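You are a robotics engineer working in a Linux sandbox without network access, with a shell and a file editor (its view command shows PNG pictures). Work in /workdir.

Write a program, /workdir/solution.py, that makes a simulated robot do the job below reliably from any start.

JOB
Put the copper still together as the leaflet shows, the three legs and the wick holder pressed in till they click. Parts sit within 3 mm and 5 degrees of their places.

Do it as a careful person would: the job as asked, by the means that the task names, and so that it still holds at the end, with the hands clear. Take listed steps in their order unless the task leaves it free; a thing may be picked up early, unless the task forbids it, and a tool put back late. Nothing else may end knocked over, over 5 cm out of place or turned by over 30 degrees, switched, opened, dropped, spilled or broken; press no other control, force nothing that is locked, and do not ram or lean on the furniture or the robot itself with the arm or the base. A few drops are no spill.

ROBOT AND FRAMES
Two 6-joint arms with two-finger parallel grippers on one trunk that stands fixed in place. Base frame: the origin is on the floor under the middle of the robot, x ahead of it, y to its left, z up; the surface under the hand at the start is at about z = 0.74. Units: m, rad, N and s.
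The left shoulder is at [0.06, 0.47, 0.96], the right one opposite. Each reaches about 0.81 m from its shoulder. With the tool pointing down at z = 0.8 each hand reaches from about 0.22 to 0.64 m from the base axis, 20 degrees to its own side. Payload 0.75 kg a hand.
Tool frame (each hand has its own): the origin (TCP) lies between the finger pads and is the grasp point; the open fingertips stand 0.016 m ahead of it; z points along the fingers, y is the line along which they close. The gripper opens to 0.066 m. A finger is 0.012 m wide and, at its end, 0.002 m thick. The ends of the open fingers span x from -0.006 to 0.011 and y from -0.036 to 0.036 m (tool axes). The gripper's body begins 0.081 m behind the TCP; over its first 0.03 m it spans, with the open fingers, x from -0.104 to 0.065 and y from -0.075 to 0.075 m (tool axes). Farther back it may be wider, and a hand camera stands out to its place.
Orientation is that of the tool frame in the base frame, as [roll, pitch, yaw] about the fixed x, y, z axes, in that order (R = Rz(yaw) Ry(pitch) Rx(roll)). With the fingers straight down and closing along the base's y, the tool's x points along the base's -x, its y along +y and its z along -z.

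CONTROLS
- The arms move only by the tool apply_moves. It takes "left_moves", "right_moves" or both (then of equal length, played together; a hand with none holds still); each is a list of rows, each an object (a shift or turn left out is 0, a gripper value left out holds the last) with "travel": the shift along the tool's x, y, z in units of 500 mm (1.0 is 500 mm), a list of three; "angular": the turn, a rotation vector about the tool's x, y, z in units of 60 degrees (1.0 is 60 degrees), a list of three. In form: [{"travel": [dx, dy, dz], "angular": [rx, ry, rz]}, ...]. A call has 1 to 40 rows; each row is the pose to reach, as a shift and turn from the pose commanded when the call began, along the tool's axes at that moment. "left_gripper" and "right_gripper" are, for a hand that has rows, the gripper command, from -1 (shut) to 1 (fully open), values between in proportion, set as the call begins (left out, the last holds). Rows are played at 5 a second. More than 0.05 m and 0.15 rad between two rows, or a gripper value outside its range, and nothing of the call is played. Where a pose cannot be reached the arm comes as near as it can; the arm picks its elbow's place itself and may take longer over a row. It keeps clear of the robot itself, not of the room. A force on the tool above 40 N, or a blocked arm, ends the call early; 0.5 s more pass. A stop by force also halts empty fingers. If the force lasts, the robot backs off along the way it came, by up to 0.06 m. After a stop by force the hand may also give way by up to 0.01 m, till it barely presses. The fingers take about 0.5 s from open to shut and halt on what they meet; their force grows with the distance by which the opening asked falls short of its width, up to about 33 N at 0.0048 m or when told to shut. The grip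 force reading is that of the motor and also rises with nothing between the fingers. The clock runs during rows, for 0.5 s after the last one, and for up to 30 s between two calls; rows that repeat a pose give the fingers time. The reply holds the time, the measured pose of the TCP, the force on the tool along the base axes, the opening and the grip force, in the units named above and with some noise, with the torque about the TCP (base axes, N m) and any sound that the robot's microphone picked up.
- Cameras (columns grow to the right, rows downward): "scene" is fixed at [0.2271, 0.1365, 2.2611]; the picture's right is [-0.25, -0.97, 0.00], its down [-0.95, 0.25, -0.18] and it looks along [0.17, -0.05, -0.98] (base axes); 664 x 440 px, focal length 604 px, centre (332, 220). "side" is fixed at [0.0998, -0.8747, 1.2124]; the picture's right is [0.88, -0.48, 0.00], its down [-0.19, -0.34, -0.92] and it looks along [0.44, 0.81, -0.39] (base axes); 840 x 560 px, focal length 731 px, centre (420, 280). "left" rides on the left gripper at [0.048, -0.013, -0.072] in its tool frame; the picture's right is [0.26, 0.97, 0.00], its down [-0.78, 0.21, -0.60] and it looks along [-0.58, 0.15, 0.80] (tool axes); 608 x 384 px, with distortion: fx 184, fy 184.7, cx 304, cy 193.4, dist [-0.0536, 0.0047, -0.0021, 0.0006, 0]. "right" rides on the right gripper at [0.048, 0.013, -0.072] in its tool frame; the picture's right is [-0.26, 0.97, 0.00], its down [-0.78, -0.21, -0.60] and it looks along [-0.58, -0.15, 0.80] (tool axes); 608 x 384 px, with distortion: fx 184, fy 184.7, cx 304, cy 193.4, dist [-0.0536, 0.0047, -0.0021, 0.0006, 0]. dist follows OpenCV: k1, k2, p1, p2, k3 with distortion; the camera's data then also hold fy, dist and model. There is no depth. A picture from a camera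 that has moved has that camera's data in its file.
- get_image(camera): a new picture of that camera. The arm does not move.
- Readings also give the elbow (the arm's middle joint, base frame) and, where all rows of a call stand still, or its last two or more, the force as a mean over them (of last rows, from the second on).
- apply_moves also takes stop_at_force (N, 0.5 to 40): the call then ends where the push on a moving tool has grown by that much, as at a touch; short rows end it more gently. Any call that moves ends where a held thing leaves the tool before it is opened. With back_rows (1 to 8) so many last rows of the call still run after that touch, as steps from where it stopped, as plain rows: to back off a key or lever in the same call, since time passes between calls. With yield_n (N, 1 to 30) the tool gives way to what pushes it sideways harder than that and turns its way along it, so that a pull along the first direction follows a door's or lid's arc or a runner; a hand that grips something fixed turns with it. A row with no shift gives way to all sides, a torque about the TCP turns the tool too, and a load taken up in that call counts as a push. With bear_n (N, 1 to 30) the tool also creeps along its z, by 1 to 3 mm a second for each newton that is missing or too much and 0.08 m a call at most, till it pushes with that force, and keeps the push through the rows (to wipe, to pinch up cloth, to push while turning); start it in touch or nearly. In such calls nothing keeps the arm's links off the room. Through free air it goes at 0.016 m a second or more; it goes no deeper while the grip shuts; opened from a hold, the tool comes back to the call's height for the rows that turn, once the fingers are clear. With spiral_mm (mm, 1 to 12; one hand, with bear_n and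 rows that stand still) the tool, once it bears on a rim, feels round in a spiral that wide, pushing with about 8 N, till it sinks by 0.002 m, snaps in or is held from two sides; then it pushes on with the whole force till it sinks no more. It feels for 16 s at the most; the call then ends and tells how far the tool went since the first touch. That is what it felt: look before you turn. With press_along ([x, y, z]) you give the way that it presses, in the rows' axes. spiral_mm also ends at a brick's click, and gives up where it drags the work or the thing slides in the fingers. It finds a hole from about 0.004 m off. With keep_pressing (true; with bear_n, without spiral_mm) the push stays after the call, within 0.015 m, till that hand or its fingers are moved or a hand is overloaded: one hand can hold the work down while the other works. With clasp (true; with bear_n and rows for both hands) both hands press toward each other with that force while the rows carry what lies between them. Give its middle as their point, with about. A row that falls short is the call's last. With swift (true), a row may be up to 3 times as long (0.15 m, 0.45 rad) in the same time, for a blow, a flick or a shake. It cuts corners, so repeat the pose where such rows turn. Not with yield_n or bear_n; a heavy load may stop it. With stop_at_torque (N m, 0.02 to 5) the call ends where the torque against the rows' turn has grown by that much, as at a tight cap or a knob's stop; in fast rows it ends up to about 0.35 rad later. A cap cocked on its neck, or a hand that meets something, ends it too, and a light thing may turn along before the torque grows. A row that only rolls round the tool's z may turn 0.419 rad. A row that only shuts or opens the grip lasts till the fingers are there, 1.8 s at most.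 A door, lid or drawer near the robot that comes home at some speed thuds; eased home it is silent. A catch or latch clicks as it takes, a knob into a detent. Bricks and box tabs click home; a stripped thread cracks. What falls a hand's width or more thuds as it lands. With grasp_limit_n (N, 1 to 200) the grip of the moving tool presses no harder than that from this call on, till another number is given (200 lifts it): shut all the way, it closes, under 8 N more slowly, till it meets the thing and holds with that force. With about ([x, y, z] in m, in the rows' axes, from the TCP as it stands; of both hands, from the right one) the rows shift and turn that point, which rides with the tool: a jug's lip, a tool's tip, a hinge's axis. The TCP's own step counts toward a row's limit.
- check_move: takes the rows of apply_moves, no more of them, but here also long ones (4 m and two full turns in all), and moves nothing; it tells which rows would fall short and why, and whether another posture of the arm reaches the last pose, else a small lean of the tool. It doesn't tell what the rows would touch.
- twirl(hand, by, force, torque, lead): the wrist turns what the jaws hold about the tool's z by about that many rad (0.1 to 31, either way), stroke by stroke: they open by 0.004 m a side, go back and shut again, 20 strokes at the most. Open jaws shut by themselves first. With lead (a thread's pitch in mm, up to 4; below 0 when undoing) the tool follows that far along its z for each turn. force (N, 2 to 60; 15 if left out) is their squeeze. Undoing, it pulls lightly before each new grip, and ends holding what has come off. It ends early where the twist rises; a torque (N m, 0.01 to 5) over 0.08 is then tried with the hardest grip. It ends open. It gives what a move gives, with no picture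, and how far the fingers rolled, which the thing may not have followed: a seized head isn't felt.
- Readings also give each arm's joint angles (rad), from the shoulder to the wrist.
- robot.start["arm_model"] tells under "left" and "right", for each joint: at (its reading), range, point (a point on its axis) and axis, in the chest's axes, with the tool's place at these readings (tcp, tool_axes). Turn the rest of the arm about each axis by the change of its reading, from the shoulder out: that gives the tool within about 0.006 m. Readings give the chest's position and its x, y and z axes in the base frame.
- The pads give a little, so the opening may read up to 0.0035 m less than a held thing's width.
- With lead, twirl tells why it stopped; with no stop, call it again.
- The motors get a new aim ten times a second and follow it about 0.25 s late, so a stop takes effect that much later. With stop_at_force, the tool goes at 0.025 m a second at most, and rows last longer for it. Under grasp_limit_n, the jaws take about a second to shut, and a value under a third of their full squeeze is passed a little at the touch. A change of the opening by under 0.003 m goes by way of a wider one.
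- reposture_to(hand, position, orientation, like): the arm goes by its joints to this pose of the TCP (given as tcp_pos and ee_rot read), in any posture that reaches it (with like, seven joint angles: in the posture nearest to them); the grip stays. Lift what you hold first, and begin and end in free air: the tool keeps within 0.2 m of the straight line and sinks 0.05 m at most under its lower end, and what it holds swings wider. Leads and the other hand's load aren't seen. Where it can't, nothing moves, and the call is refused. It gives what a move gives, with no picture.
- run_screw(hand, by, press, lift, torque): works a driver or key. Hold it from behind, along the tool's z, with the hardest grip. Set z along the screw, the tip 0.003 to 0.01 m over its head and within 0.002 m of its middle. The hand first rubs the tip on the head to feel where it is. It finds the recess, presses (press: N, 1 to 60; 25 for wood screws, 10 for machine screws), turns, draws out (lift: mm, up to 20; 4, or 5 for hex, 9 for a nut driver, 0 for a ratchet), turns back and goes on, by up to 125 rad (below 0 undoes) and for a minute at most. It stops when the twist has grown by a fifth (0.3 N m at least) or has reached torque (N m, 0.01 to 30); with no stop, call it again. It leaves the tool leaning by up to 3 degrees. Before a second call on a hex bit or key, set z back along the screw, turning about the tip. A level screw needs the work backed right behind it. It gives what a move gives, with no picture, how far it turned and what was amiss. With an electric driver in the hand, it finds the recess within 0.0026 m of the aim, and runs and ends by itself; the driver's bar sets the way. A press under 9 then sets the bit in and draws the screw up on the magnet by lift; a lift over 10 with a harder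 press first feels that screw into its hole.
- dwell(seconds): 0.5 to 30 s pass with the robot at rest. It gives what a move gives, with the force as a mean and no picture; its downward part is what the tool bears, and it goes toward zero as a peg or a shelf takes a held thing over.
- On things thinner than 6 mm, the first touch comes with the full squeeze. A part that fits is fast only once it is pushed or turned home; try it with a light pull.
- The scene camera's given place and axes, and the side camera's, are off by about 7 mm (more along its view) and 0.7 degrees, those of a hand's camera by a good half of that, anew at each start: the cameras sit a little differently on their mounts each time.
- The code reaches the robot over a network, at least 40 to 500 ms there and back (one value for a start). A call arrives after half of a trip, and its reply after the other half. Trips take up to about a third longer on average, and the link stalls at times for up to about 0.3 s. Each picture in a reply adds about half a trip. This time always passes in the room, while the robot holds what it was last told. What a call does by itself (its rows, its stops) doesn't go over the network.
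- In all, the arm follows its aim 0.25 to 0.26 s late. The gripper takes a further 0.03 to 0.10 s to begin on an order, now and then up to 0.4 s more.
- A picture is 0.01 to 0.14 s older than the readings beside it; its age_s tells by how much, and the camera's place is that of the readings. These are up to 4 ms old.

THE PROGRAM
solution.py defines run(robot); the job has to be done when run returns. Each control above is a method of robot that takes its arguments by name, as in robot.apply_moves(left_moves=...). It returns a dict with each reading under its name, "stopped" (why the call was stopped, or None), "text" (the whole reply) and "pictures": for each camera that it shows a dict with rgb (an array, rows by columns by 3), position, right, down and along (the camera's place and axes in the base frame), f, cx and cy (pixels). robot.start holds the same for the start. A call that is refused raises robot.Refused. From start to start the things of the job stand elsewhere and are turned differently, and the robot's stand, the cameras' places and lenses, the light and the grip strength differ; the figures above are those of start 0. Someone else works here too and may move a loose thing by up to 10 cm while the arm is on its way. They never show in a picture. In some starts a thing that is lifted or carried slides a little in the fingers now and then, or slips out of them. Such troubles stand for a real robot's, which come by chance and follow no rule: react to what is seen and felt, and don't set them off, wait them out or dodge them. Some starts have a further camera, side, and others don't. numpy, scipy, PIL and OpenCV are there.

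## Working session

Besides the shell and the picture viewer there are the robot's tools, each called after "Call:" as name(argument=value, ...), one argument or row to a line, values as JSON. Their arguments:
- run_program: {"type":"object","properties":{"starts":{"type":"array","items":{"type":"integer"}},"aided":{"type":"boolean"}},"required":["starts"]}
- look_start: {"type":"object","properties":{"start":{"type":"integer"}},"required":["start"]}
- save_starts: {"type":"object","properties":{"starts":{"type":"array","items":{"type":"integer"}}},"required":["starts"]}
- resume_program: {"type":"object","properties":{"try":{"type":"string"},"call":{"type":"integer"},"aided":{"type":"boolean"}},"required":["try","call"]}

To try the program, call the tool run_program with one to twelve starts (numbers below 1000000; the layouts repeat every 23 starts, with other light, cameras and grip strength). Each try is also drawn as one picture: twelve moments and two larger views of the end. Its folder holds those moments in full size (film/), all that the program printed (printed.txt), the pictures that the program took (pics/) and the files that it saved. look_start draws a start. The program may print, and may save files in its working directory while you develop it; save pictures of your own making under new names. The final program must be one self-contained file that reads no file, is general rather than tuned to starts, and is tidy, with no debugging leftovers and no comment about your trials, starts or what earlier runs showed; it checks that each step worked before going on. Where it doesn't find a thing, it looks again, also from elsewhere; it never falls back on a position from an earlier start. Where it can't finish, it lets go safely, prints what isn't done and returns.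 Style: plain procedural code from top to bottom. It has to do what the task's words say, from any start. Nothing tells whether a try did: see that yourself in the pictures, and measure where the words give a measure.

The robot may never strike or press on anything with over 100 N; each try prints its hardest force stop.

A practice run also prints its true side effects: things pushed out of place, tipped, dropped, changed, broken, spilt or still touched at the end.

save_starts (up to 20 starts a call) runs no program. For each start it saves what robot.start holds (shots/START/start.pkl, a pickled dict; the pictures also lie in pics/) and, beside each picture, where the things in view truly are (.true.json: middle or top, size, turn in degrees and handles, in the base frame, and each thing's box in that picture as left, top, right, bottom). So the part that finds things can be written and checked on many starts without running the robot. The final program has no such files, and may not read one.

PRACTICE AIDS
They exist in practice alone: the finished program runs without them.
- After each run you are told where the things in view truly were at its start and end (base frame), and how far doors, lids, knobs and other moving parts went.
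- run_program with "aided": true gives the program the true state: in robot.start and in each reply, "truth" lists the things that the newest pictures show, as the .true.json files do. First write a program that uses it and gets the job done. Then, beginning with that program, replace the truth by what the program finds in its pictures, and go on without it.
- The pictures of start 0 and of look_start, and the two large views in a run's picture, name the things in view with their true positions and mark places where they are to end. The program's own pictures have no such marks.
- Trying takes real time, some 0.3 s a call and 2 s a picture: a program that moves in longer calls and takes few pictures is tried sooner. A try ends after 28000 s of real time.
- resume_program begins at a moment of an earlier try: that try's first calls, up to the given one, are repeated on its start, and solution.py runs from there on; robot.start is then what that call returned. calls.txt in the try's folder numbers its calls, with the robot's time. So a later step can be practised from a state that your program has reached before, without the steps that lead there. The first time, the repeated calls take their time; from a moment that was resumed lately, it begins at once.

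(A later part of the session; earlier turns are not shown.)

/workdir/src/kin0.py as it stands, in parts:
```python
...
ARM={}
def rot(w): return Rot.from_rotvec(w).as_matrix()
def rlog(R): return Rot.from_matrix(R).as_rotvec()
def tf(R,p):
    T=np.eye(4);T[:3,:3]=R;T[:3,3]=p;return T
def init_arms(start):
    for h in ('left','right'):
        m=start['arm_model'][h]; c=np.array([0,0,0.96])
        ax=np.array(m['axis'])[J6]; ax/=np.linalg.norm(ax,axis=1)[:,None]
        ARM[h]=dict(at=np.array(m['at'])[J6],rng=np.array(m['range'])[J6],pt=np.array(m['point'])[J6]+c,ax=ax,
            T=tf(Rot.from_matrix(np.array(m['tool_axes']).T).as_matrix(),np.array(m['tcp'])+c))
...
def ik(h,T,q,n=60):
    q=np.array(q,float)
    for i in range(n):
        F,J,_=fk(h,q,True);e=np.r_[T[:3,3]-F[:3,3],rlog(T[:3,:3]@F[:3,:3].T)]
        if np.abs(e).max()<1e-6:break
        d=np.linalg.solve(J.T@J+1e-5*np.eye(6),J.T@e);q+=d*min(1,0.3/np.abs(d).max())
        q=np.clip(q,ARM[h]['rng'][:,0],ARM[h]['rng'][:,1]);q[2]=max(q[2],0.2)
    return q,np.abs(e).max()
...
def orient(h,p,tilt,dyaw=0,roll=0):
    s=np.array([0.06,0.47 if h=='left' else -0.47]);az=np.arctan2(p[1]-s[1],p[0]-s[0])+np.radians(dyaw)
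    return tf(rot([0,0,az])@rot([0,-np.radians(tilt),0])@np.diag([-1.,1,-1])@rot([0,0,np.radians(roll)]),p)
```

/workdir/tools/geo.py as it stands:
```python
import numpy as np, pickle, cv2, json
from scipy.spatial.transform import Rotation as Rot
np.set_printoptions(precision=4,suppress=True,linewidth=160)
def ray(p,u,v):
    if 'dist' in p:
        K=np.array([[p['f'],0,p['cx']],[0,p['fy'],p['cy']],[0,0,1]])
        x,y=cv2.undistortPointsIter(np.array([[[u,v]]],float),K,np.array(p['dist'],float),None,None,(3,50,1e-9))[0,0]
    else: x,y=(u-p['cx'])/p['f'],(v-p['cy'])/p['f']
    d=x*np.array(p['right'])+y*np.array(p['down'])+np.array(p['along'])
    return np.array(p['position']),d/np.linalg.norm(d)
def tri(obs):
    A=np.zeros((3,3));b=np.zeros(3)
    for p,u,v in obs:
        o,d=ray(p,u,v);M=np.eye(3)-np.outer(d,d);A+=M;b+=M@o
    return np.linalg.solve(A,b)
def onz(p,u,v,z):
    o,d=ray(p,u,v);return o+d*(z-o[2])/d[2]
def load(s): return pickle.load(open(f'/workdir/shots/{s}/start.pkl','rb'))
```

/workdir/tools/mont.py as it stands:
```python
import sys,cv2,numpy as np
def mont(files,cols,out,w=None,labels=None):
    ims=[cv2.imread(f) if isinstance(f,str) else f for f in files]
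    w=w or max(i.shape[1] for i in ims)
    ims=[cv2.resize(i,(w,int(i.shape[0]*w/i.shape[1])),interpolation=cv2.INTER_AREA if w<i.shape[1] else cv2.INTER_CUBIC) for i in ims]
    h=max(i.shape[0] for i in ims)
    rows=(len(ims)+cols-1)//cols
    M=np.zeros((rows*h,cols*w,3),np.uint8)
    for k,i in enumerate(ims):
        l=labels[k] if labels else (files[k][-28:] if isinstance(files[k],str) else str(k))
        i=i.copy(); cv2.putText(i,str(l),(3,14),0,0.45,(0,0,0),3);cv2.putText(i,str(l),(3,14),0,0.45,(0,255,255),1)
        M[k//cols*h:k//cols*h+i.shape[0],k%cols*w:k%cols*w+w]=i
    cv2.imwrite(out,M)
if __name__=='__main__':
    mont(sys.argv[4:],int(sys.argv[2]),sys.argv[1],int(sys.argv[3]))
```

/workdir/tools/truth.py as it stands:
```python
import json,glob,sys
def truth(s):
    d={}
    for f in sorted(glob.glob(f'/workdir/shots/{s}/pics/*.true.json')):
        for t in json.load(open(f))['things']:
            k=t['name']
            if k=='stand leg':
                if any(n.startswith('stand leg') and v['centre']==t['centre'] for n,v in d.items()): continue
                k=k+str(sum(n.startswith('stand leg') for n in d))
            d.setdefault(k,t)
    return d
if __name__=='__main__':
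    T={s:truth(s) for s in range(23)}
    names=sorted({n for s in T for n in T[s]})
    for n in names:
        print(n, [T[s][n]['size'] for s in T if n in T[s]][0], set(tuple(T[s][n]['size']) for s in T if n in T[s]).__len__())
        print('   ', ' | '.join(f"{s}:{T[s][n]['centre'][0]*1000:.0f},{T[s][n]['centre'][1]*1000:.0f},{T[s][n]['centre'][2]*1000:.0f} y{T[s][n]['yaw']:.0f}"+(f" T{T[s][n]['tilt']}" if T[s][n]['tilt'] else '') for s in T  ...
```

Call:
run_program(
  starts=[23],
)

```text
start 23: the program ran to its end; ended at 31 s after 28 calls; force stops 0; side effects: none; picture: runs/005_start23/film.png
truly, at the start (base frame, m): still base middle [0.532, 0.051, 0.827], turned -87.0 degrees; spirit burner middle [0.506, 0.468, 0.767], turned 143.0 degrees; pot ring middle [0.368, 0.41, 0.759], turned -91.0 degrees; copper pot middle [0.327, 0.292, 0.783], turned -165.0 degrees; herb grid middle [0.712, 0.417, 0.753], turned 160.0 degrees; herb column middle [0.507, 0.246, 0.771], turned -96.0 degrees; onion head middle [0.368, -0.402, 0.771], turned -87.0 degrees; catch bottle middle [0.59, -0.433, 0.758], turned 3.0 degrees; porcelain funnel middle [0.325, -0.145, 0.766], turned 175.0 degrees; cooler bracket middle [0.343, 0.123, 0.755], turned -58.0 degrees; cooling pot middle [0.506, -0.231, 0.787], turned 141.0 degrees; cooling coil middle [0.357, -0.023, 0.784], turned -49.0 degrees; swan neck pipe middle [0.584, -0.26, 0.787], turned -91.0 degrees; thermometer middle [0.366, 0.508, 0.751], turned -19.0 degrees; wick holder middle [0.49, 0.391, 0.762], turned -176.0 degrees; stand leg middle [0.584, 0.439, 0.793], turned -91.0 degrees
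truly, at the end (base frame, m): still base middle [0.532, 0.051, 0.827], turned -87.0 degrees; spirit burner middle [0.506, 0.468, 0.767], turned 143.0 degrees; pot ring middle [0.368, 0.41, 0.759], turned -91.0 degrees; copper pot middle [0.327, 0.292, 0.783], turned -165.0 degrees; herb grid middle [0.712, 0.417, 0.753], turned 160.0 degrees; herb column middle [0.507, 0.246, 0.771], turned -96.0 degrees; onion head middle [0.368, -0.402, 0.771], turned -87.0 degrees; catch bottle middle [0.59, -0.433, 0.758], turned 3.0 degrees; porcelain funnel middle [0.325, -0.145, 0.766], turned 175.0 degrees; cooler bracket middle [0.343, 0.123, 0.755], turned -58.0 degrees; cooling pot middle [0.506, -0.231, 0.787], turned 141.0 degrees; cooling coil middle [0.357, -0.023, 0.784], turned -49.0 degrees; swan neck pipe middle [0.584, -0.26, 0.787], turned -91.0 degrees; thermometer middle [0.366, 0.508, 0.751], turned -19.0 degrees; wick holder middle [0.49, 0.391, 0.762], turned -176.0 degrees; stand leg middle [0.584, 0.439, 0.793], turned -91.0 degrees
/workdir/runs/005_start23 ['.link', 'solution.py', 'printed.txt', 'pics'] True 2
```

```bash
cd /workdir; cat >> tools/geo.py <<'E'
def proj(p,X):
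    X=np.asarray(X,float)-np.array(p['position']);z=X@np.array(p['along']);x=X@np.array(p['right'])/z;y=X@np.array(p['down'])/z
    if 'dist' in p:
        k1,k2,p1,p2,k3=p['dist'];r=x*x+y*y;f=1+k1*r+k2*r*r+k3*r**3
        x,y=x*f+2*p1*x*y+p2*(r+2*x*x),y*f+p1*(r+2*y*y)+2*p2*x*y
    uv=np.stack([p['cx']+p['f']*x,p['cy']+p.get('fy',p['f'])*y],-1);uv[z<=0.005]=-1e4
    return uv
def plane(p,o,a,b,w,h,res):
    u,v=np.meshgrid(np.arange(w)*res,np.arange(h)*res)
    uv=proj(p,np.array(o)+u[...,None]*np.array(a)+v[...,None]*np.array(b)).astype(np.float32)
    return cv2.remap(p['rgb'][...,::-1],uv[...,0],uv[...,1],cv2.INTER_CUBIC)
E
python3 - <<'E'
import sys; sys.path[:0]=['tools','src']
from geo import *; from mont import mont
L=pickle.load(open('runs/005_start23/log.pkl','rb'))
P=[l['g']['pictures'][l['cam']] for l in L if l['kind']=='pic']
o=np.array([0.8102,0.3022,1.0063]);a=np.array([0.8371,-0.1126,1.0073])-o;a/=np.linalg.norm(a);b=np.array([0.70,0.29,0.745])-o;b-=a*(a@b);b/=np.linalg.norm(b)
ims=[plane(p,o-0.02*a-0.02*b,a,b,1400,1000,0.00033) for p in P]
mont(ims,4,'v/a.png',480)
for i,m in enumerate(ims): cv2.imwrite(f'v/leaf{i}.png',m)
E
```

```text
(no output)
```

View /workdir/v/a.png

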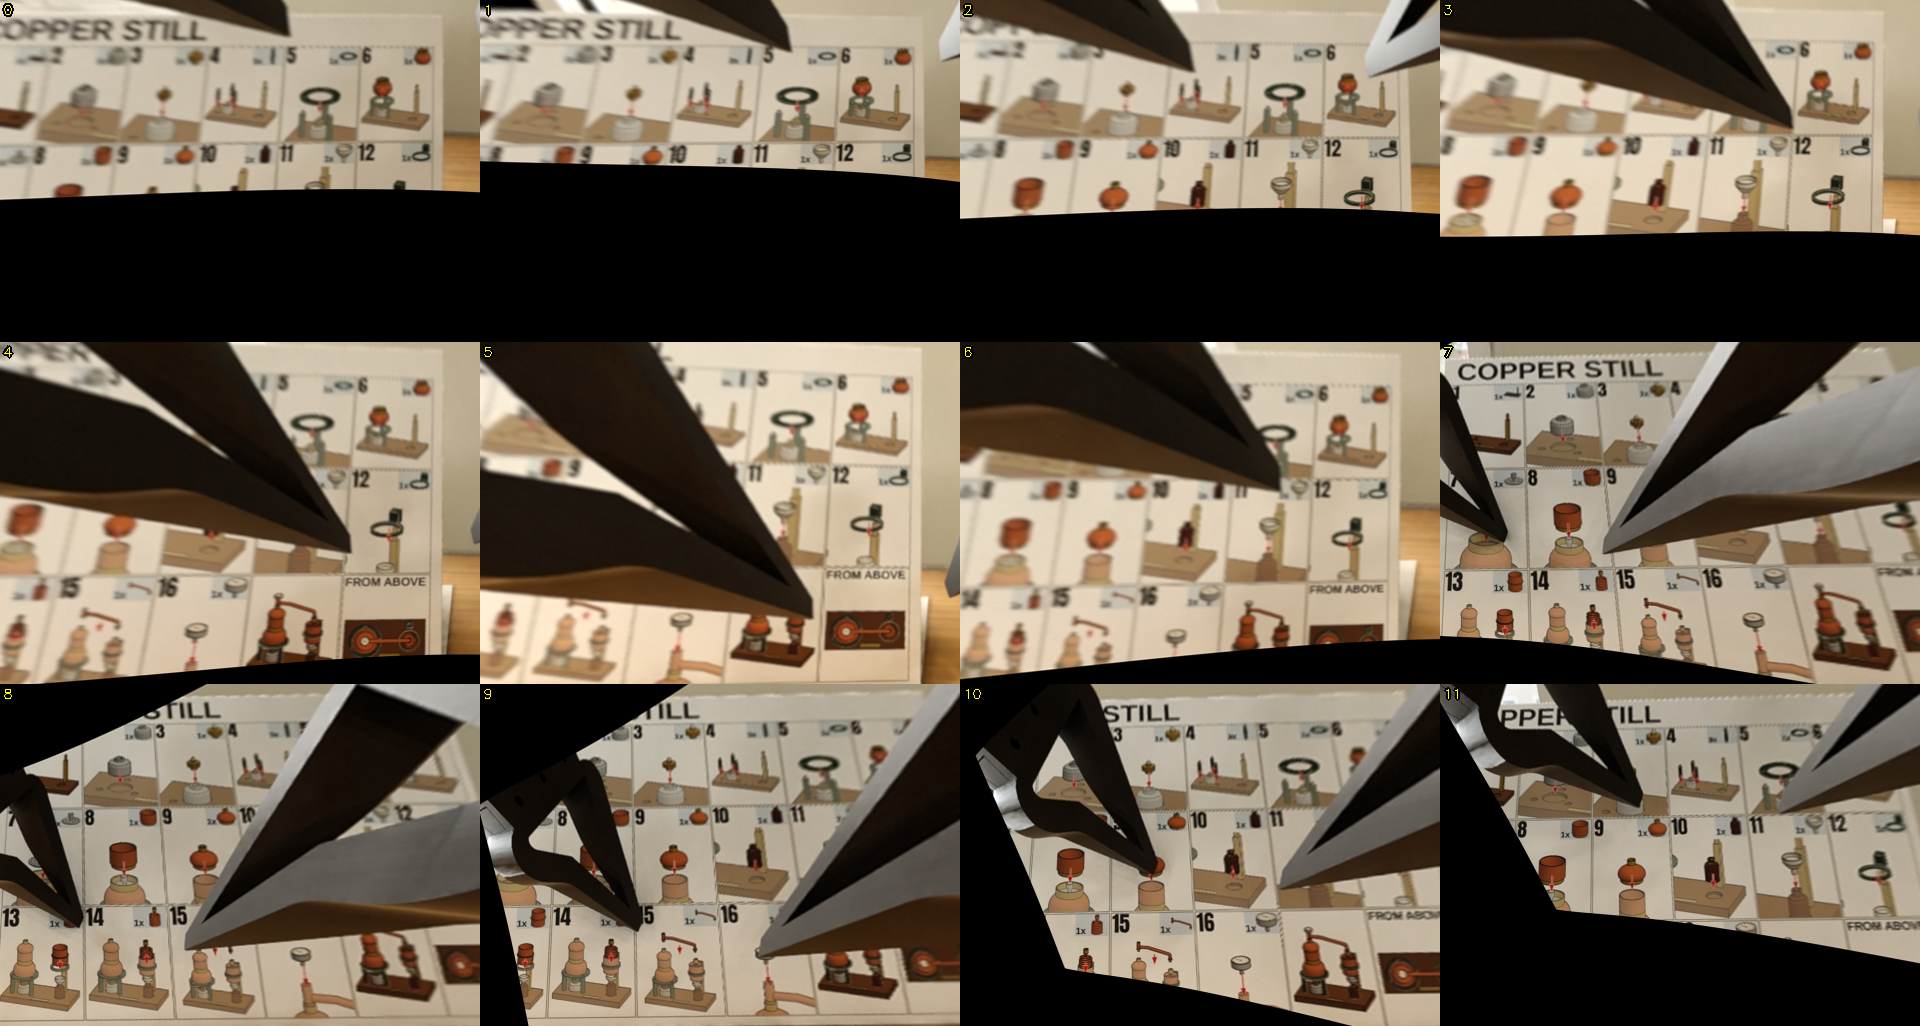

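```bash
cd /workdir; python3 - <<'E'
import cv2,numpy as np
L=[cv2.imread(f'v/leaf{i}.png') for i in range(12)]
def g(a): return np.clip(255*(a/255.*1.25)**0.75,0,255).astype(np.uint8)
a=np.hstack([L[8][640:990,0:760],L[9][640:990,430:900],L[10][640:990,930:1260]])
b=np.hstack([L[5][640:990,700:1300],L[11][370:720,690:1380],L[3][400:750,1000:1270]])
c=np.hstack([L[3][90:440,1000:1300],L[2][110:460,580:1100],L[7][330:680,0:740]])
cv2.imwrite('v/a.png',cv2.resize(g(np.vstack([a,b,c])),None,fx=1.2,fy=1.2,interpolation=cv2.INTER_CUBIC))
E
```

```text
(no output)
```

View /workdir/v/a.png

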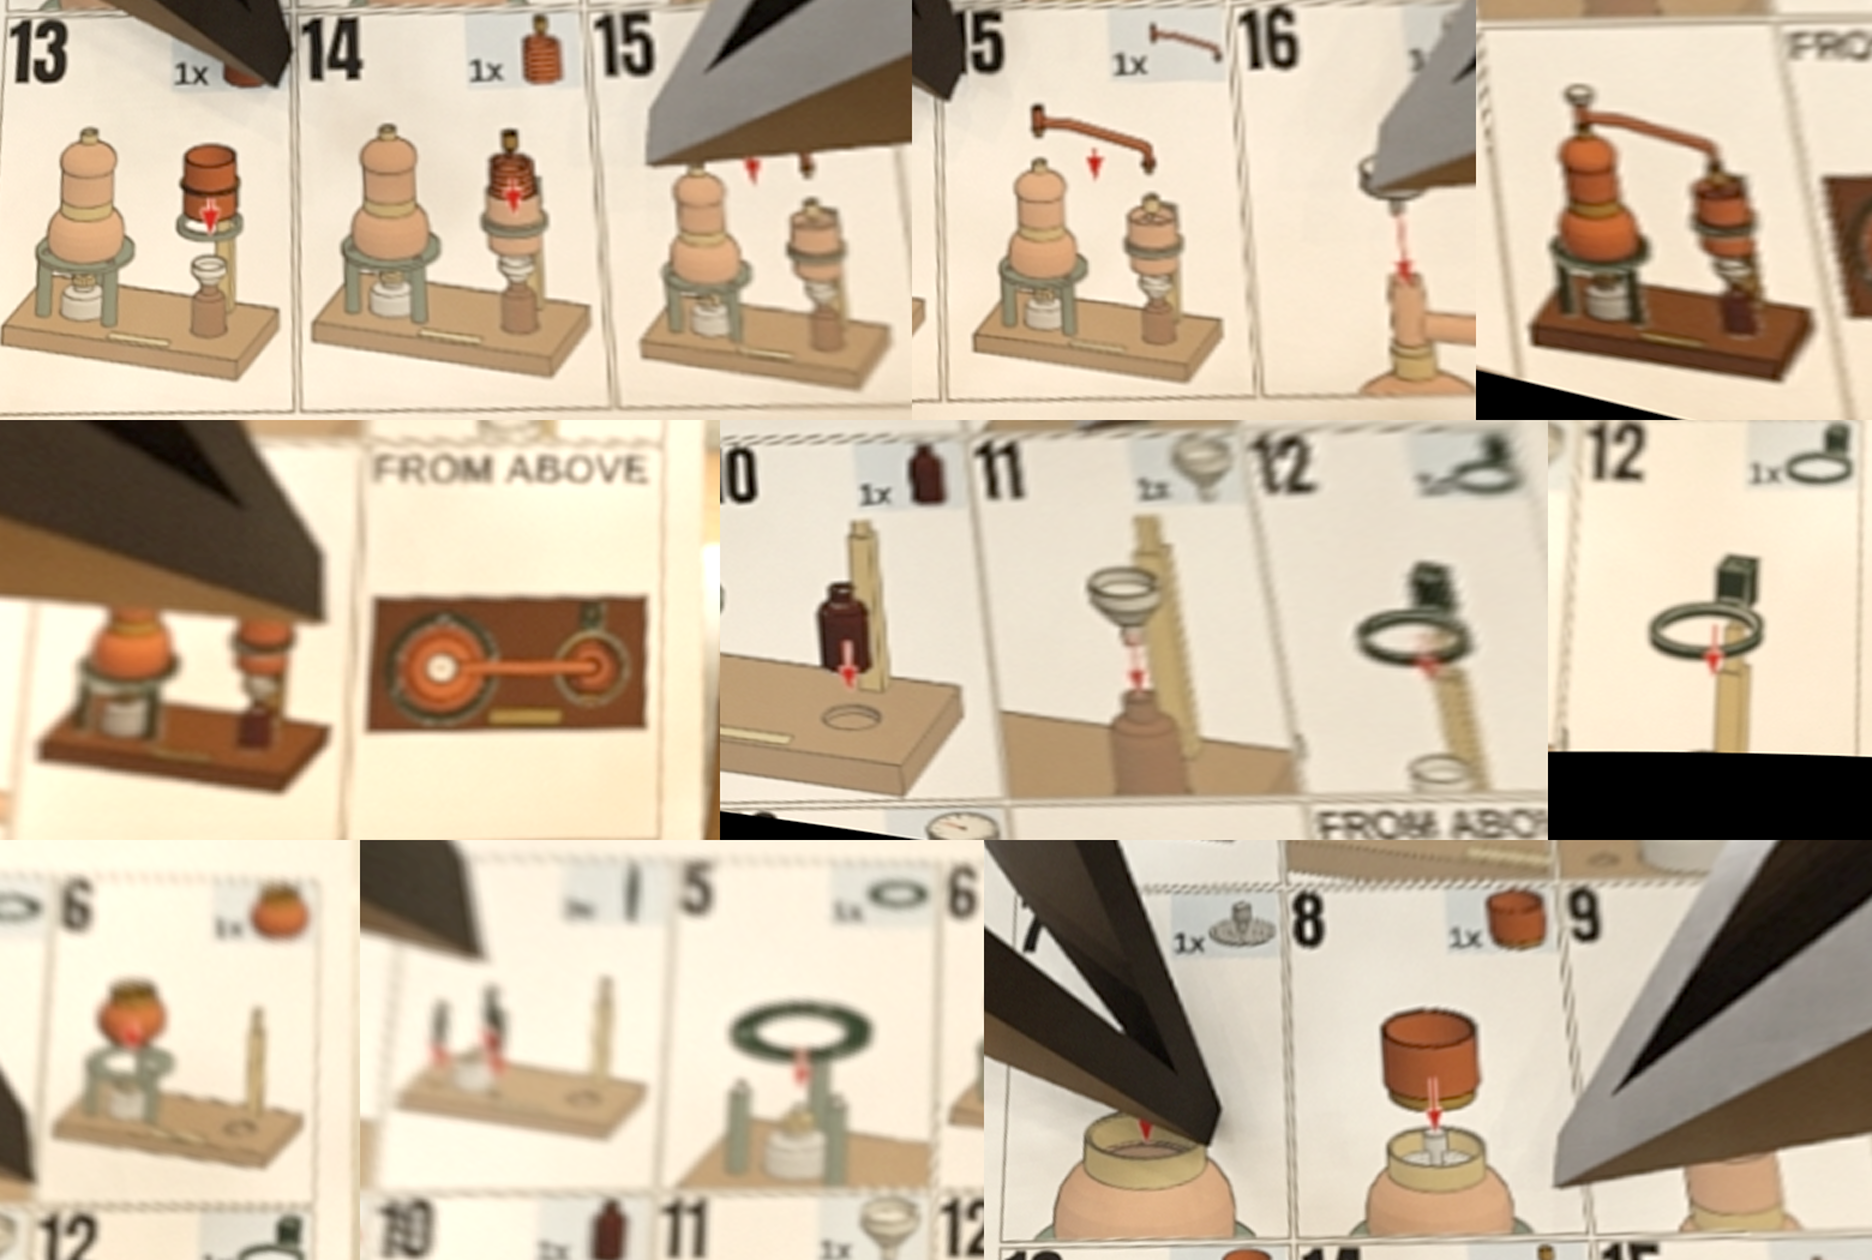

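```bash
cd /workdir
cat > src/exp2.py <<'E'
LOG=[];CMD={};S={}
def go(robot,h,T,**kw):
    T0=CMD[h];D=np.linalg.inv(T0)@T;d=D[:3,3];w=rlog(D[:3,:3])
    n=int(max(1,np.ceil(np.linalg.norm(d)/0.04),np.ceil(np.linalg.norm(w)/0.13)))
    rows=[dict(travel=list(d*k/n/0.5),angular=list(w*k/n/np.radians(60))) for k in list(range(1,n+1))+[n,n]]
    r=robot.apply_moves(**{h+'_moves':rows},**kw);CMD[h]=T
    S['r']=r
    LOG.append(dict(kind='move',h=h,cmd=T,r=r))
    if r['stopped']:print('STOP',r['stopped'])
    return r
def snap(robot,c,tag=''):
    g=robot.get_image(camera=c);LOG.append(dict(kind='pic',cam=c,g=g,r=S['r'],tag=tag))
def hand_points():
    P=[]
    for z in np.linspace(0.016,-0.081,8):
        w=0.036+(0.016-z)*0.4
        P+=[[x,y,z] for x in (-0.01,0.012) for y in (-w,w,-0.033,0.033)]
    P+=[[x,y,z] for x in np.linspace(-0.104,0.065,10) for y in np.linspace(-0.075,0.075,9) for z in (-0.081,-0.11)]
    return np.array(P)
HP=hand_points()
def clear(T,things):
    P=HP@T[:3,:3].T+T[:3,3];c=P[:,2].min()-0.75
    c=min(c,np.where(np.abs(P[:,1]-0.1)<0.3,np.maximum((0.69+0.44*(P[:,2]-0.745)-P[:,0])*0.9,P[:,2]-1.01),1).min())
    for x,y,r,top in things:
        c=min(c,np.maximum(np.hypot(P[:,0]-x,P[:,1]-y)-r,P[:,2]-top).min())
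    return c
def run(robot):
    r=robot.start;init_arms(r);S['r']=r
    for h in ('left','right'): CMD[h]=tf(np.diag([-1.,1,-1]),r[h+'_tcp_pos'])
    go(robot,'left',orient('left',[0.2,0.65,1.1],0));go(robot,'right',orient('right',[0.2,-0.65,1.1],0))
    snap(robot,'scene');snap(robot,'side')
    tr={t['name']:t for t in LOG[-1]['g']['truth']+LOG[-2]['g']['truth']}
    things=[];views=[]
    for n,t in tr.items():
        c=np.array(t['centre']);a=np.radians(t['yaw']);R=rot([0,0,a])
        if n=='still base':
            things.append((*(c+R@[0.08,0.048,0])[:2],0.02,0.914))
            for u in (-0.09,0,0.09): things.append((*(c+R@[u,0,0])[:2],0.08,0.765))
            views+=[(n,c+R@[-0.07,0,-0.063],0.765),(n,c+R@[0.08,0,-0.063],0.765),(n,c+R@[0.08,0.048,0.07],0.914)]
        elif n=='swan neck pipe':
            for u in (-0.07,0,0.07):
                things.append((*(c+R@[u,0,0])[:2],0.035,0.822));views.append((n,c+R@[u,0,0],0.82))
        elif n=='stand leg':
            for u in (0,0.045,0.09): things.append((*(c+R@[u,0,0])[:2],0.01,0.837))
            views+=[(n,c+R@[0.045,0,0],0.837),(n,c+R@[0.16,0,-0.03],0.77)]
        else:
            things.append((*c[:2],max(t['size'][:2])/2+(0.01 if t['tilt'] else 0),t['foot_top_z'][1]));views.append((n,c,t['foot_top_z'][1]))
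    rng=np.random.default_rng(0)
    for h in ('left','right'):
        q=ARM[h]['at']
        for n,c,top in views:
            if (c[1]>0.04)!=(h=='left'): continue
            for elev in (15,45,80):
                best=None
                for k in range(400):
                    T=orient(h,c,rng.uniform(-10,45),rng.uniform(-50,50))
                    e=np.radians(elev+rng.uniform(-5,15));az=np.arctan2(-T[1,0],-T[0,0])+rng.uniform(-0.3,0.3);d=rng.uniform(0.06,0.2)
                    cam=c+d*np.array([-np.cos(az)*np.cos(e),-np.sin(az)*np.cos(e),np.sin(e)])
                    T[:3,3]=cam-T[:3,:3]@[0.048,0.013*(-1 if h=='left' else 1),-0.072]
                    v=T[:3,:3].T@(c-cam);ang=np.degrees(np.arctan2(v[0],v[2]))
                    if not -32<ang<-8 or (best and best[0]<d+abs(np.degrees(e)-elev)*0.002): continue
                    if clear(T,things)<0.02: continue
                    if ik(h,T,q,30)[1]>1e-4: continue
                    best=(d+abs(np.degrees(e)-elev)*0.002,T)
                if best is None: continue
                T=best[1];U=T.copy();U[2,3]=max(T[2,3],0.93);V=CMD[h].copy();V[2,3]=max(V[2,3],0.93)
                for W in (V,U):
                    if ik(h,W,q,30)[1]<1e-4: go(robot,h,W)
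                go(robot,h,T);snap(robot,h,n)
        V=CMD[h].copy();V[2,3]=max(V[2,3],0.95);V[0,3]-=0.03;go(robot,h,V)
        go(robot,h,orient(h,[0.2,0.65 if h=='left' else -0.65,1.1],0))
    pickle.dump(LOG,open('log.pkl','wb'))
E
cat src/kin0.py src/exp2.py > solution.py
```

```text
(no output)
```

Call:
run_program(
  starts=[24,2],
  aided=true,
)

```text
start 24: the program ran to its end; ended at 368 s after 217 calls; force stops 0; side effects: none; picture: runs/006_start24/film.png
truly, at the start (base frame, m): still base middle [0.409, 0.047, 0.827], turned -45.0 degrees; spirit burner middle [0.279, 0.301, 0.759], turned -145.0 degrees; pot ring middle [0.375, 0.412, 0.759], turned -90.0 degrees; copper pot middle [0.391, 0.258, 0.783], turned 157.0 degrees; herb grid middle [0.533, 0.409, 0.761], turned -169.0 degrees; herb column middle [0.52, 0.243, 0.771], turned 148.0 degrees; onion head middle [0.52, -0.206, 0.774], turned 103.0 degrees; catch bottle middle [0.575, -0.435, 0.77], turned -135.0 degrees; porcelain funnel middle [0.481, -0.375, 0.766], turned -34.0 degrees; cooler bracket middle [0.312, -0.163, 0.763], turned -85.0 degrees; cooling pot middle [0.384, -0.411, 0.779], turned 61.0 degrees; cooling coil middle [0.677, -0.335, 0.784], turned 131.0 degrees; swan neck pipe middle [0.584, -0.256, 0.787], turned -92.0 degrees; thermometer middle [0.754, 0.358, 0.751], turned -80.0 degrees; wick holder middle [0.643, 0.294, 0.752], turned 89.0 degrees; stand leg middle [0.59, 0.445, 0.793], turned -90.0 degrees
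truly, at the end (base frame, m): still base middle [0.409, 0.047, 0.827], turned -45.0 degrees; spirit burner middle [0.279, 0.301, 0.759], turned -145.0 degrees; pot ring middle [0.375, 0.412, 0.759], turned -90.0 degrees; copper pot middle [0.391, 0.258, 0.783], turned 157.0 degrees; herb grid middle [0.533, 0.409, 0.761], turned -169.0 degrees; herb column middle [0.52, 0.243, 0.771], turned 148.0 degrees; onion head middle [0.52, -0.206, 0.774], turned 103.0 degrees; catch bottle middle [0.575, -0.435, 0.77], turned -135.0 degrees; porcelain funnel middle [0.481, -0.375, 0.766], turned -34.0 degrees; cooler bracket middle [0.312, -0.163, 0.763], turned -85.0 degrees; cooling pot middle [0.384, -0.411, 0.779], turned 61.0 degrees; cooling coil middle [0.677, -0.335, 0.784], turned 131.0 degrees; swan neck pipe middle [0.584, -0.256, 0.787], turned -92.0 degrees; thermometer middle [0.754, 0.358, 0.751], turned -80.0 degrees; wick holder middle [0.643, 0.294, 0.752], turned 89.0 degrees; stand leg middle [0.59, 0.445, 0.793], turned -90.0 degrees

start 2: the program ran to its end; ended at 359 s after 217 calls; force stops 0; side effects: none; picture: runs/006_start2/film.png
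truly, at the start (base frame, m): still base middle [0.547, 0.089, 0.827], turned -77.0 degrees; spirit burner middle [0.693, 0.371, 0.759], turned -41.0 degrees; pot ring middle [0.375, 0.462, 0.759], turned -90.0 degrees; copper pot middle [0.325, 0.33, 0.783], turned -78.0 degrees; herb grid middle [0.398, 0.223, 0.753], turned 95.0 degrees; herb column middle [0.344, 0.126, 0.763], turned 15.0 degrees; onion head middle [0.502, -0.131, 0.774], turned -89.0 degrees; catch bottle middle [0.693, -0.181, 0.77], turned 160.0 degrees; porcelain funnel middle [0.416, -0.372, 0.758], turned 67.0 degrees; cooler bracket middle [0.356, -0.064, 0.76], turned 29.0 degrees; cooling pot middle [0.509, -0.361, 0.779], turned 74.0 degrees; cooling coil middle [0.339, -0.287, 0.792], turned -109.0 degrees; swan neck pipe middle [0.583, -0.218, 0.787], turned -89.0 degrees; thermometer middle [0.399, 0.557, 0.751], turned 34.0 degrees; wick holder middle [0.555, 0.451, 0.762], turned -6.0 degrees; stand leg middle [0.59, 0.495, 0.793], turned -90.0 degrees
truly, at the end (base frame, m): still base middle [0.489, 0.07, 0.827], turned -64.0 degrees; spirit burner middle [0.693, 0.371, 0.759], turned -41.0 degrees; pot ring middle [0.375, 0.462, 0.759], turned -90.0 degrees; copper pot middle [0.325, 0.33, 0.783], turned -78.0 degrees; herb grid middle [0.398, 0.223, 0.753], turned 95.0 degrees; herb column middle [0.344, 0.126, 0.763], turned 15.0 degrees; onion head middle [0.502, -0.131, 0.774], turned -89.0 degrees; catch bottle middle [0.693, -0.181, 0.77], turned 160.0 degrees; porcelain funnel middle [0.416, -0.372, 0.758], turned 67.0 degrees; cooler bracket middle [0.356, -0.064, 0.76], turned 29.0 degrees; cooling pot middle [0.509, -0.361, 0.779], turned 74.0 degrees; cooling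 coil middle [0.339, -0.287, 0.792], turned -109.0 degrees; swan neck pipe middle [0.583, -0.218, 0.787], turned -89.0 degrees; thermometer middle [0.399, 0.557, 0.751], turned 34.0 degrees; wick holder middle [0.555, 0.451, 0.762], turned -6.0 degrees; stand leg middle [0.59, 0.495, 0.793], turned -90.0 degrees
```

```bash
cd /workdir; ls -l --time-style=full-iso runs/006_start24/{solution.py,log.pkl,film.png} runs/006_start2/{solution.py,log.pkl,film.png}; python3 - <<'E'
import sys; sys.path[:0]=['tools','src']
from geo import *; from mont import mont
for run in ('006_start2','006_start24'):
    L=pickle.load(open(f'runs/{run}/log.pkl','rb'))
    last=None
    for i,l in enumerate(L):
        for t in (l['g'].get('truth',[]) if l['kind']=='pic' else []):
            if t['name']=='still base' and t['centre']!=last: last=t['centre'];print(i,l['tag'],l['r']['clock'],t)
    pics=[l for l in L if l['kind']=='pic'][2:]
    ims=[];lab=[]
    for k,l in enumerate(pics):
        p=l['g']['pictures'][l['cam']]
        ims.append(cv2.rotate(p['rgb'][:230,120:490,::-1],cv2.ROTATE_180));lab.append(f"{k} {l['tag']}")
    mont(ims,8,f'v/{run}.png',250,lab)
E
```

```text
-rw-r--r-- 1 agent agent  1785823 1970-01-01 00:00:00.000000000 +0000 runs/006_start2/film.png
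-rw-r--r-- 1 agent agent 40997073 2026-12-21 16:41:51.990476153 +0000 runs/006_start2/log.pkl
-rw-r--r-- 1 agent agent     5791 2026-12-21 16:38:35.325831945 +0000 runs/006_start2/solution.py
-rw-r--r-- 1 agent agent  1638871 1970-01-01 00:00:00.000000000 +0000 runs/006_start24/film.png
-rw-r--r-- 1 agent agent 40298360 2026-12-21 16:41:52.034476156 +0000 runs/006_start24/log.pkl
-rw-r--r-- 1 agent agent     5791 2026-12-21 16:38:35.531865993 +0000 runs/006_start24/solution.py
2  8.0 {'name': 'still base', 'centre': [0.547, 0.089, 0.827], 'size': [0.27, 0.132, 0.174], 'yaw': -77.0, 'tilt': 0, 'foot_top_z': [0.74, 0.914]}
7 still base 16.4 {'name': 'still base', 'centre': [0.489, 0.07, 0.827], 'size': [0.27, 0.132, 0.174], 'yaw': -64.0, 'tilt': 0, 'foot_top_z': [0.74, 0.914]}
2  7.7 {'name': 'still base', 'centre': [0.409, 0.047, 0.827], 'size': [0.27, 0.132, 0.174], 'yaw': -45.0, 'tilt': 0, 'foot_top_z': [0.74, 0.914]}
```

View /workdir/v/006_start24.png

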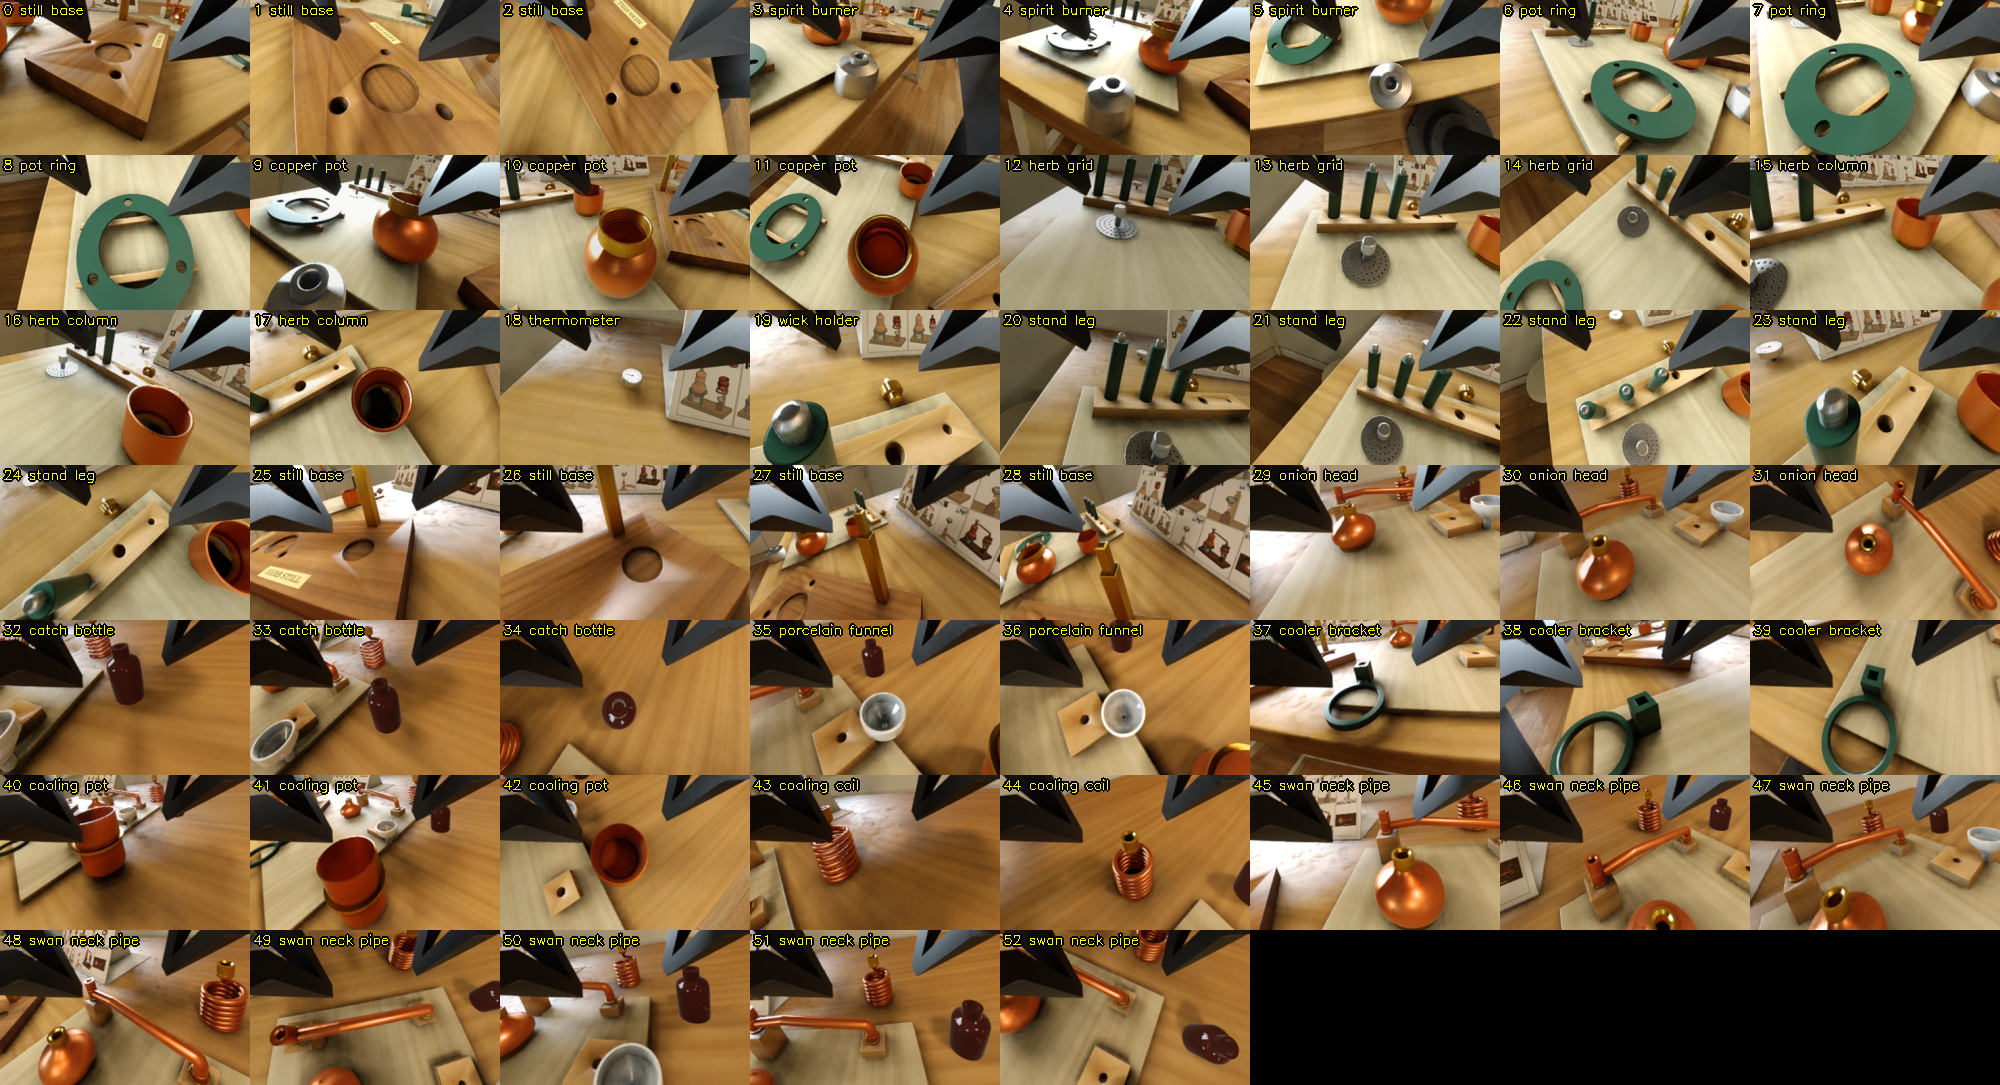

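```bash
cd /workdir; cat >> tools/geo.py <<'E'
def zoom(p,X,size,n=400,gamma=1):
    o=np.array(p['position']);d=np.array(X,float)-o;d/=np.linalg.norm(d)
    a=np.cross(d,[0,0,1.]);a/=np.linalg.norm(a);b=np.cross(d,a)
    im=plane(p,np.array(X)-(a+b)*size/2,a,b,n,n,size/n)
    return np.clip(255*(im/255.)**gamma,0,255).astype(np.uint8)
def pics(run):
    L=pickle.load(open(f'/workdir/runs/{run}/log.pkl','rb'));out=[]
    for l in L:
        if l['kind']=='pic':
            p=dict(l['g']['pictures'][l['cam']]);p.update(tag=l.get('tag'),cam=l['cam'],truth=l['g'].get('truth'),r=l['r']);out.append(p)
    return out
E
cat > tools/z1.py <<'E'
import sys; sys.path[:0]=['tools','src']
from geo import *; from mont import mont
P=pics('006_start24')[2:]+pics('006_start2')[2:]
ims=[];lab=[]
for n in sys.argv[1].split(','):
  c=[]
  for k,p in enumerate(P):
    for t in p['truth']:
        if n in t['name'] and t['name']==p['tag']:
            b=t['box'];o,d=ray(p,(b[0]+b[2])/2,(b[1]+b[3])/2);D=np.linalg.norm(np.array(t['centre'])-o)
            c.append((-d[2],zoom(p,o+d*D,max(t['size'])*1.45,330,0.75),f"{k} {n} d{D:.3f} e{np.degrees(np.arcsin(-d[2])):.0f}"))
  c.sort(key=lambda a:a[0])
  c=[c[i] for i in np.unique(np.linspace(0,len(c)-1,5).round().astype(int))]
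  c+=[(0,np.zeros((330,330,3),np.uint8),'')]*(5-len(c))
  ims+=[a[1] for a in c];lab+=[a[2] for a in c]
mont(ims,5,'v/a.png',330,lab)
E
python3 tools/z1.py burner,wick,thermo,grid,column
```

```text
Traceback (most recent call last):
  File "/workdir/tools/z1.py", line 10, in <module>
    b=t['box'];o,d=ray(p,(b[0]+b[2])/2,(b[1]+b[3])/2);D=np.linalg.norm(np.array(t['centre'])-o)
      ~^^^^^^^
KeyError: 'box'
```

View /workdir/v/a.png

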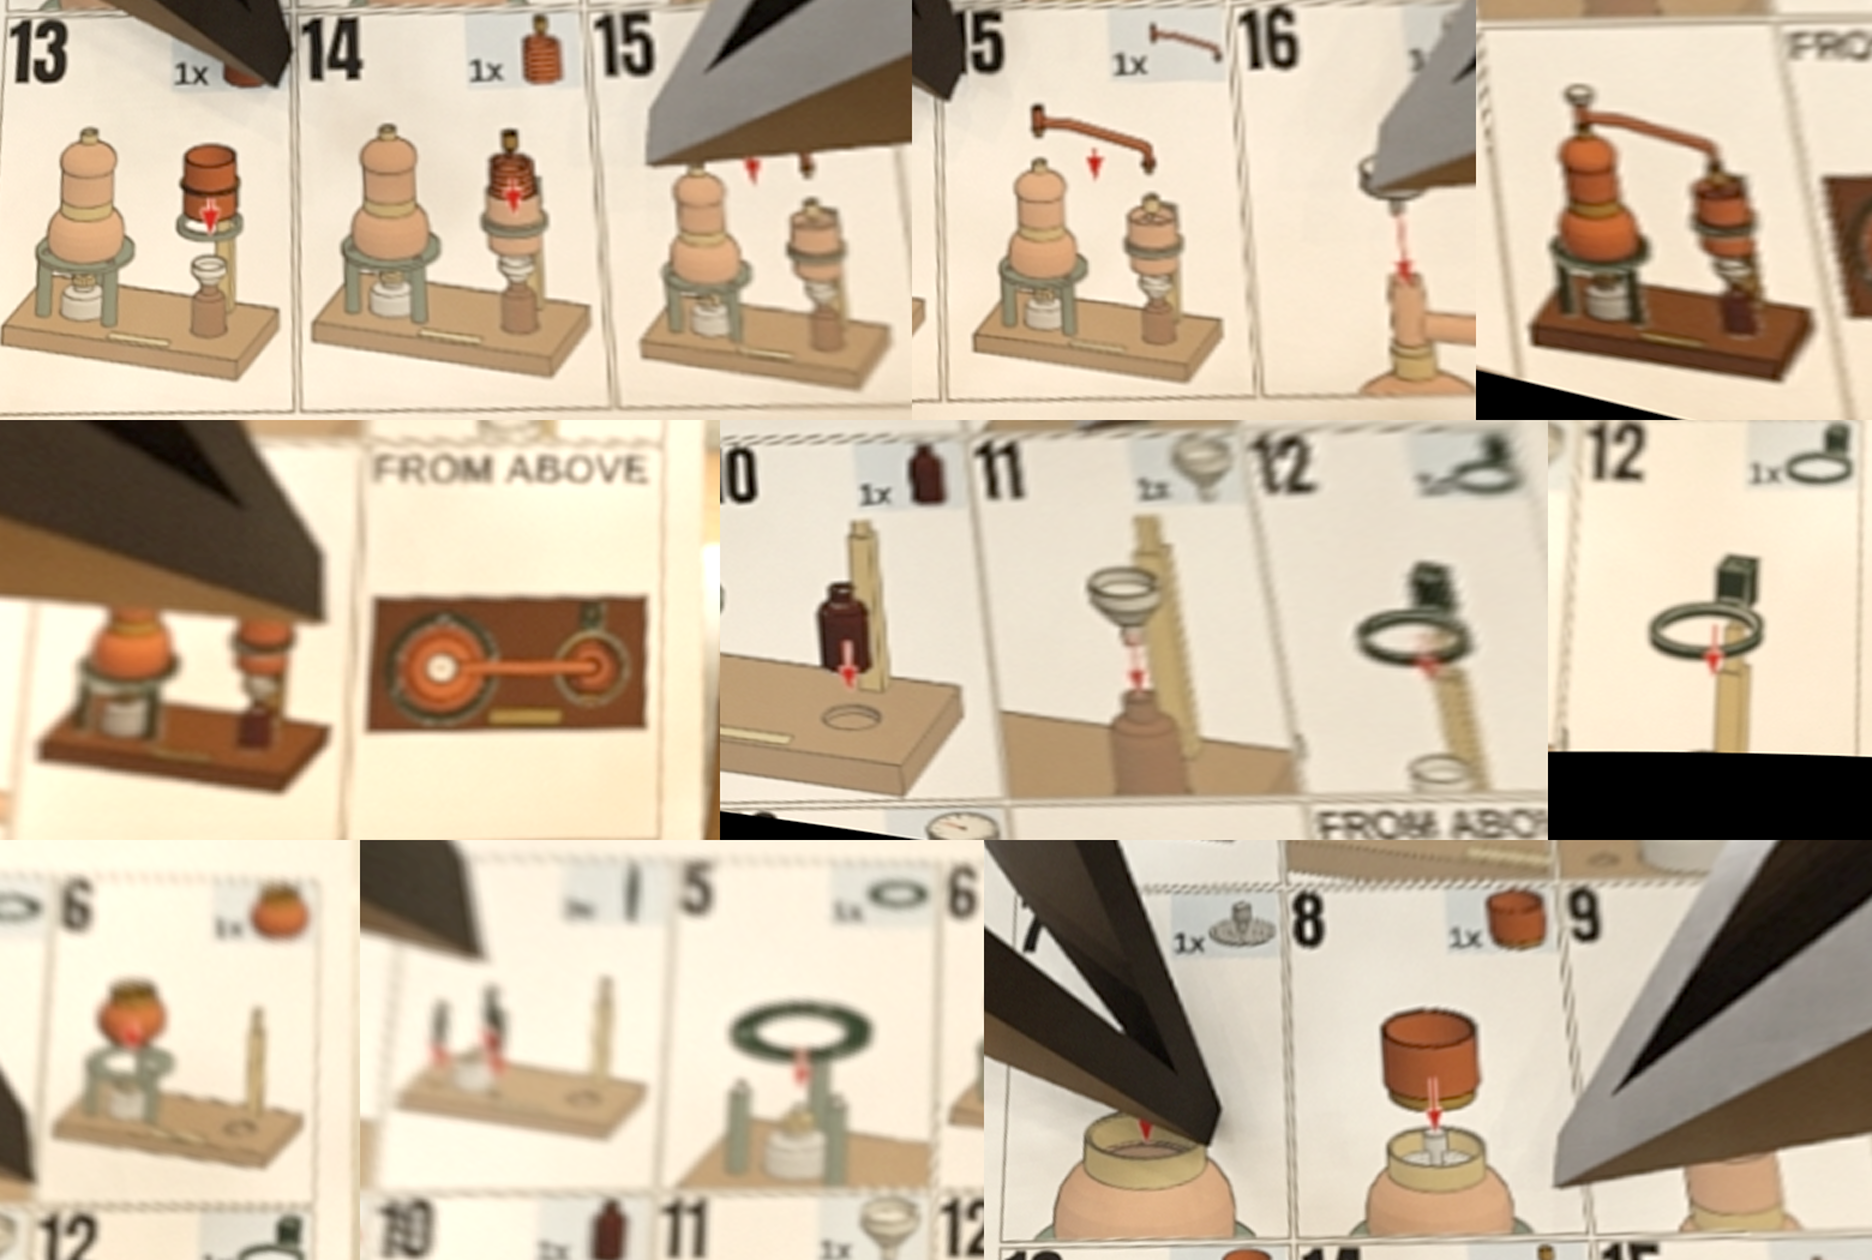

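```bash
cd /workdir; python3 tools/z1.py "copper pot,onion,funnel,cooling pot,coil,bracket"; cp v/a.png v/b.png
```

```text
Traceback (most recent call last):
  File "/workdir/tools/z1.py", line 10, in <module>
    b=t['box'];o,d=ray(p,(b[0]+b[2])/2,(b[1]+b[3])/2);D=np.linalg.norm(np.array(t['centre'])-o)
      ~^^^^^^^
KeyError: 'box'
```

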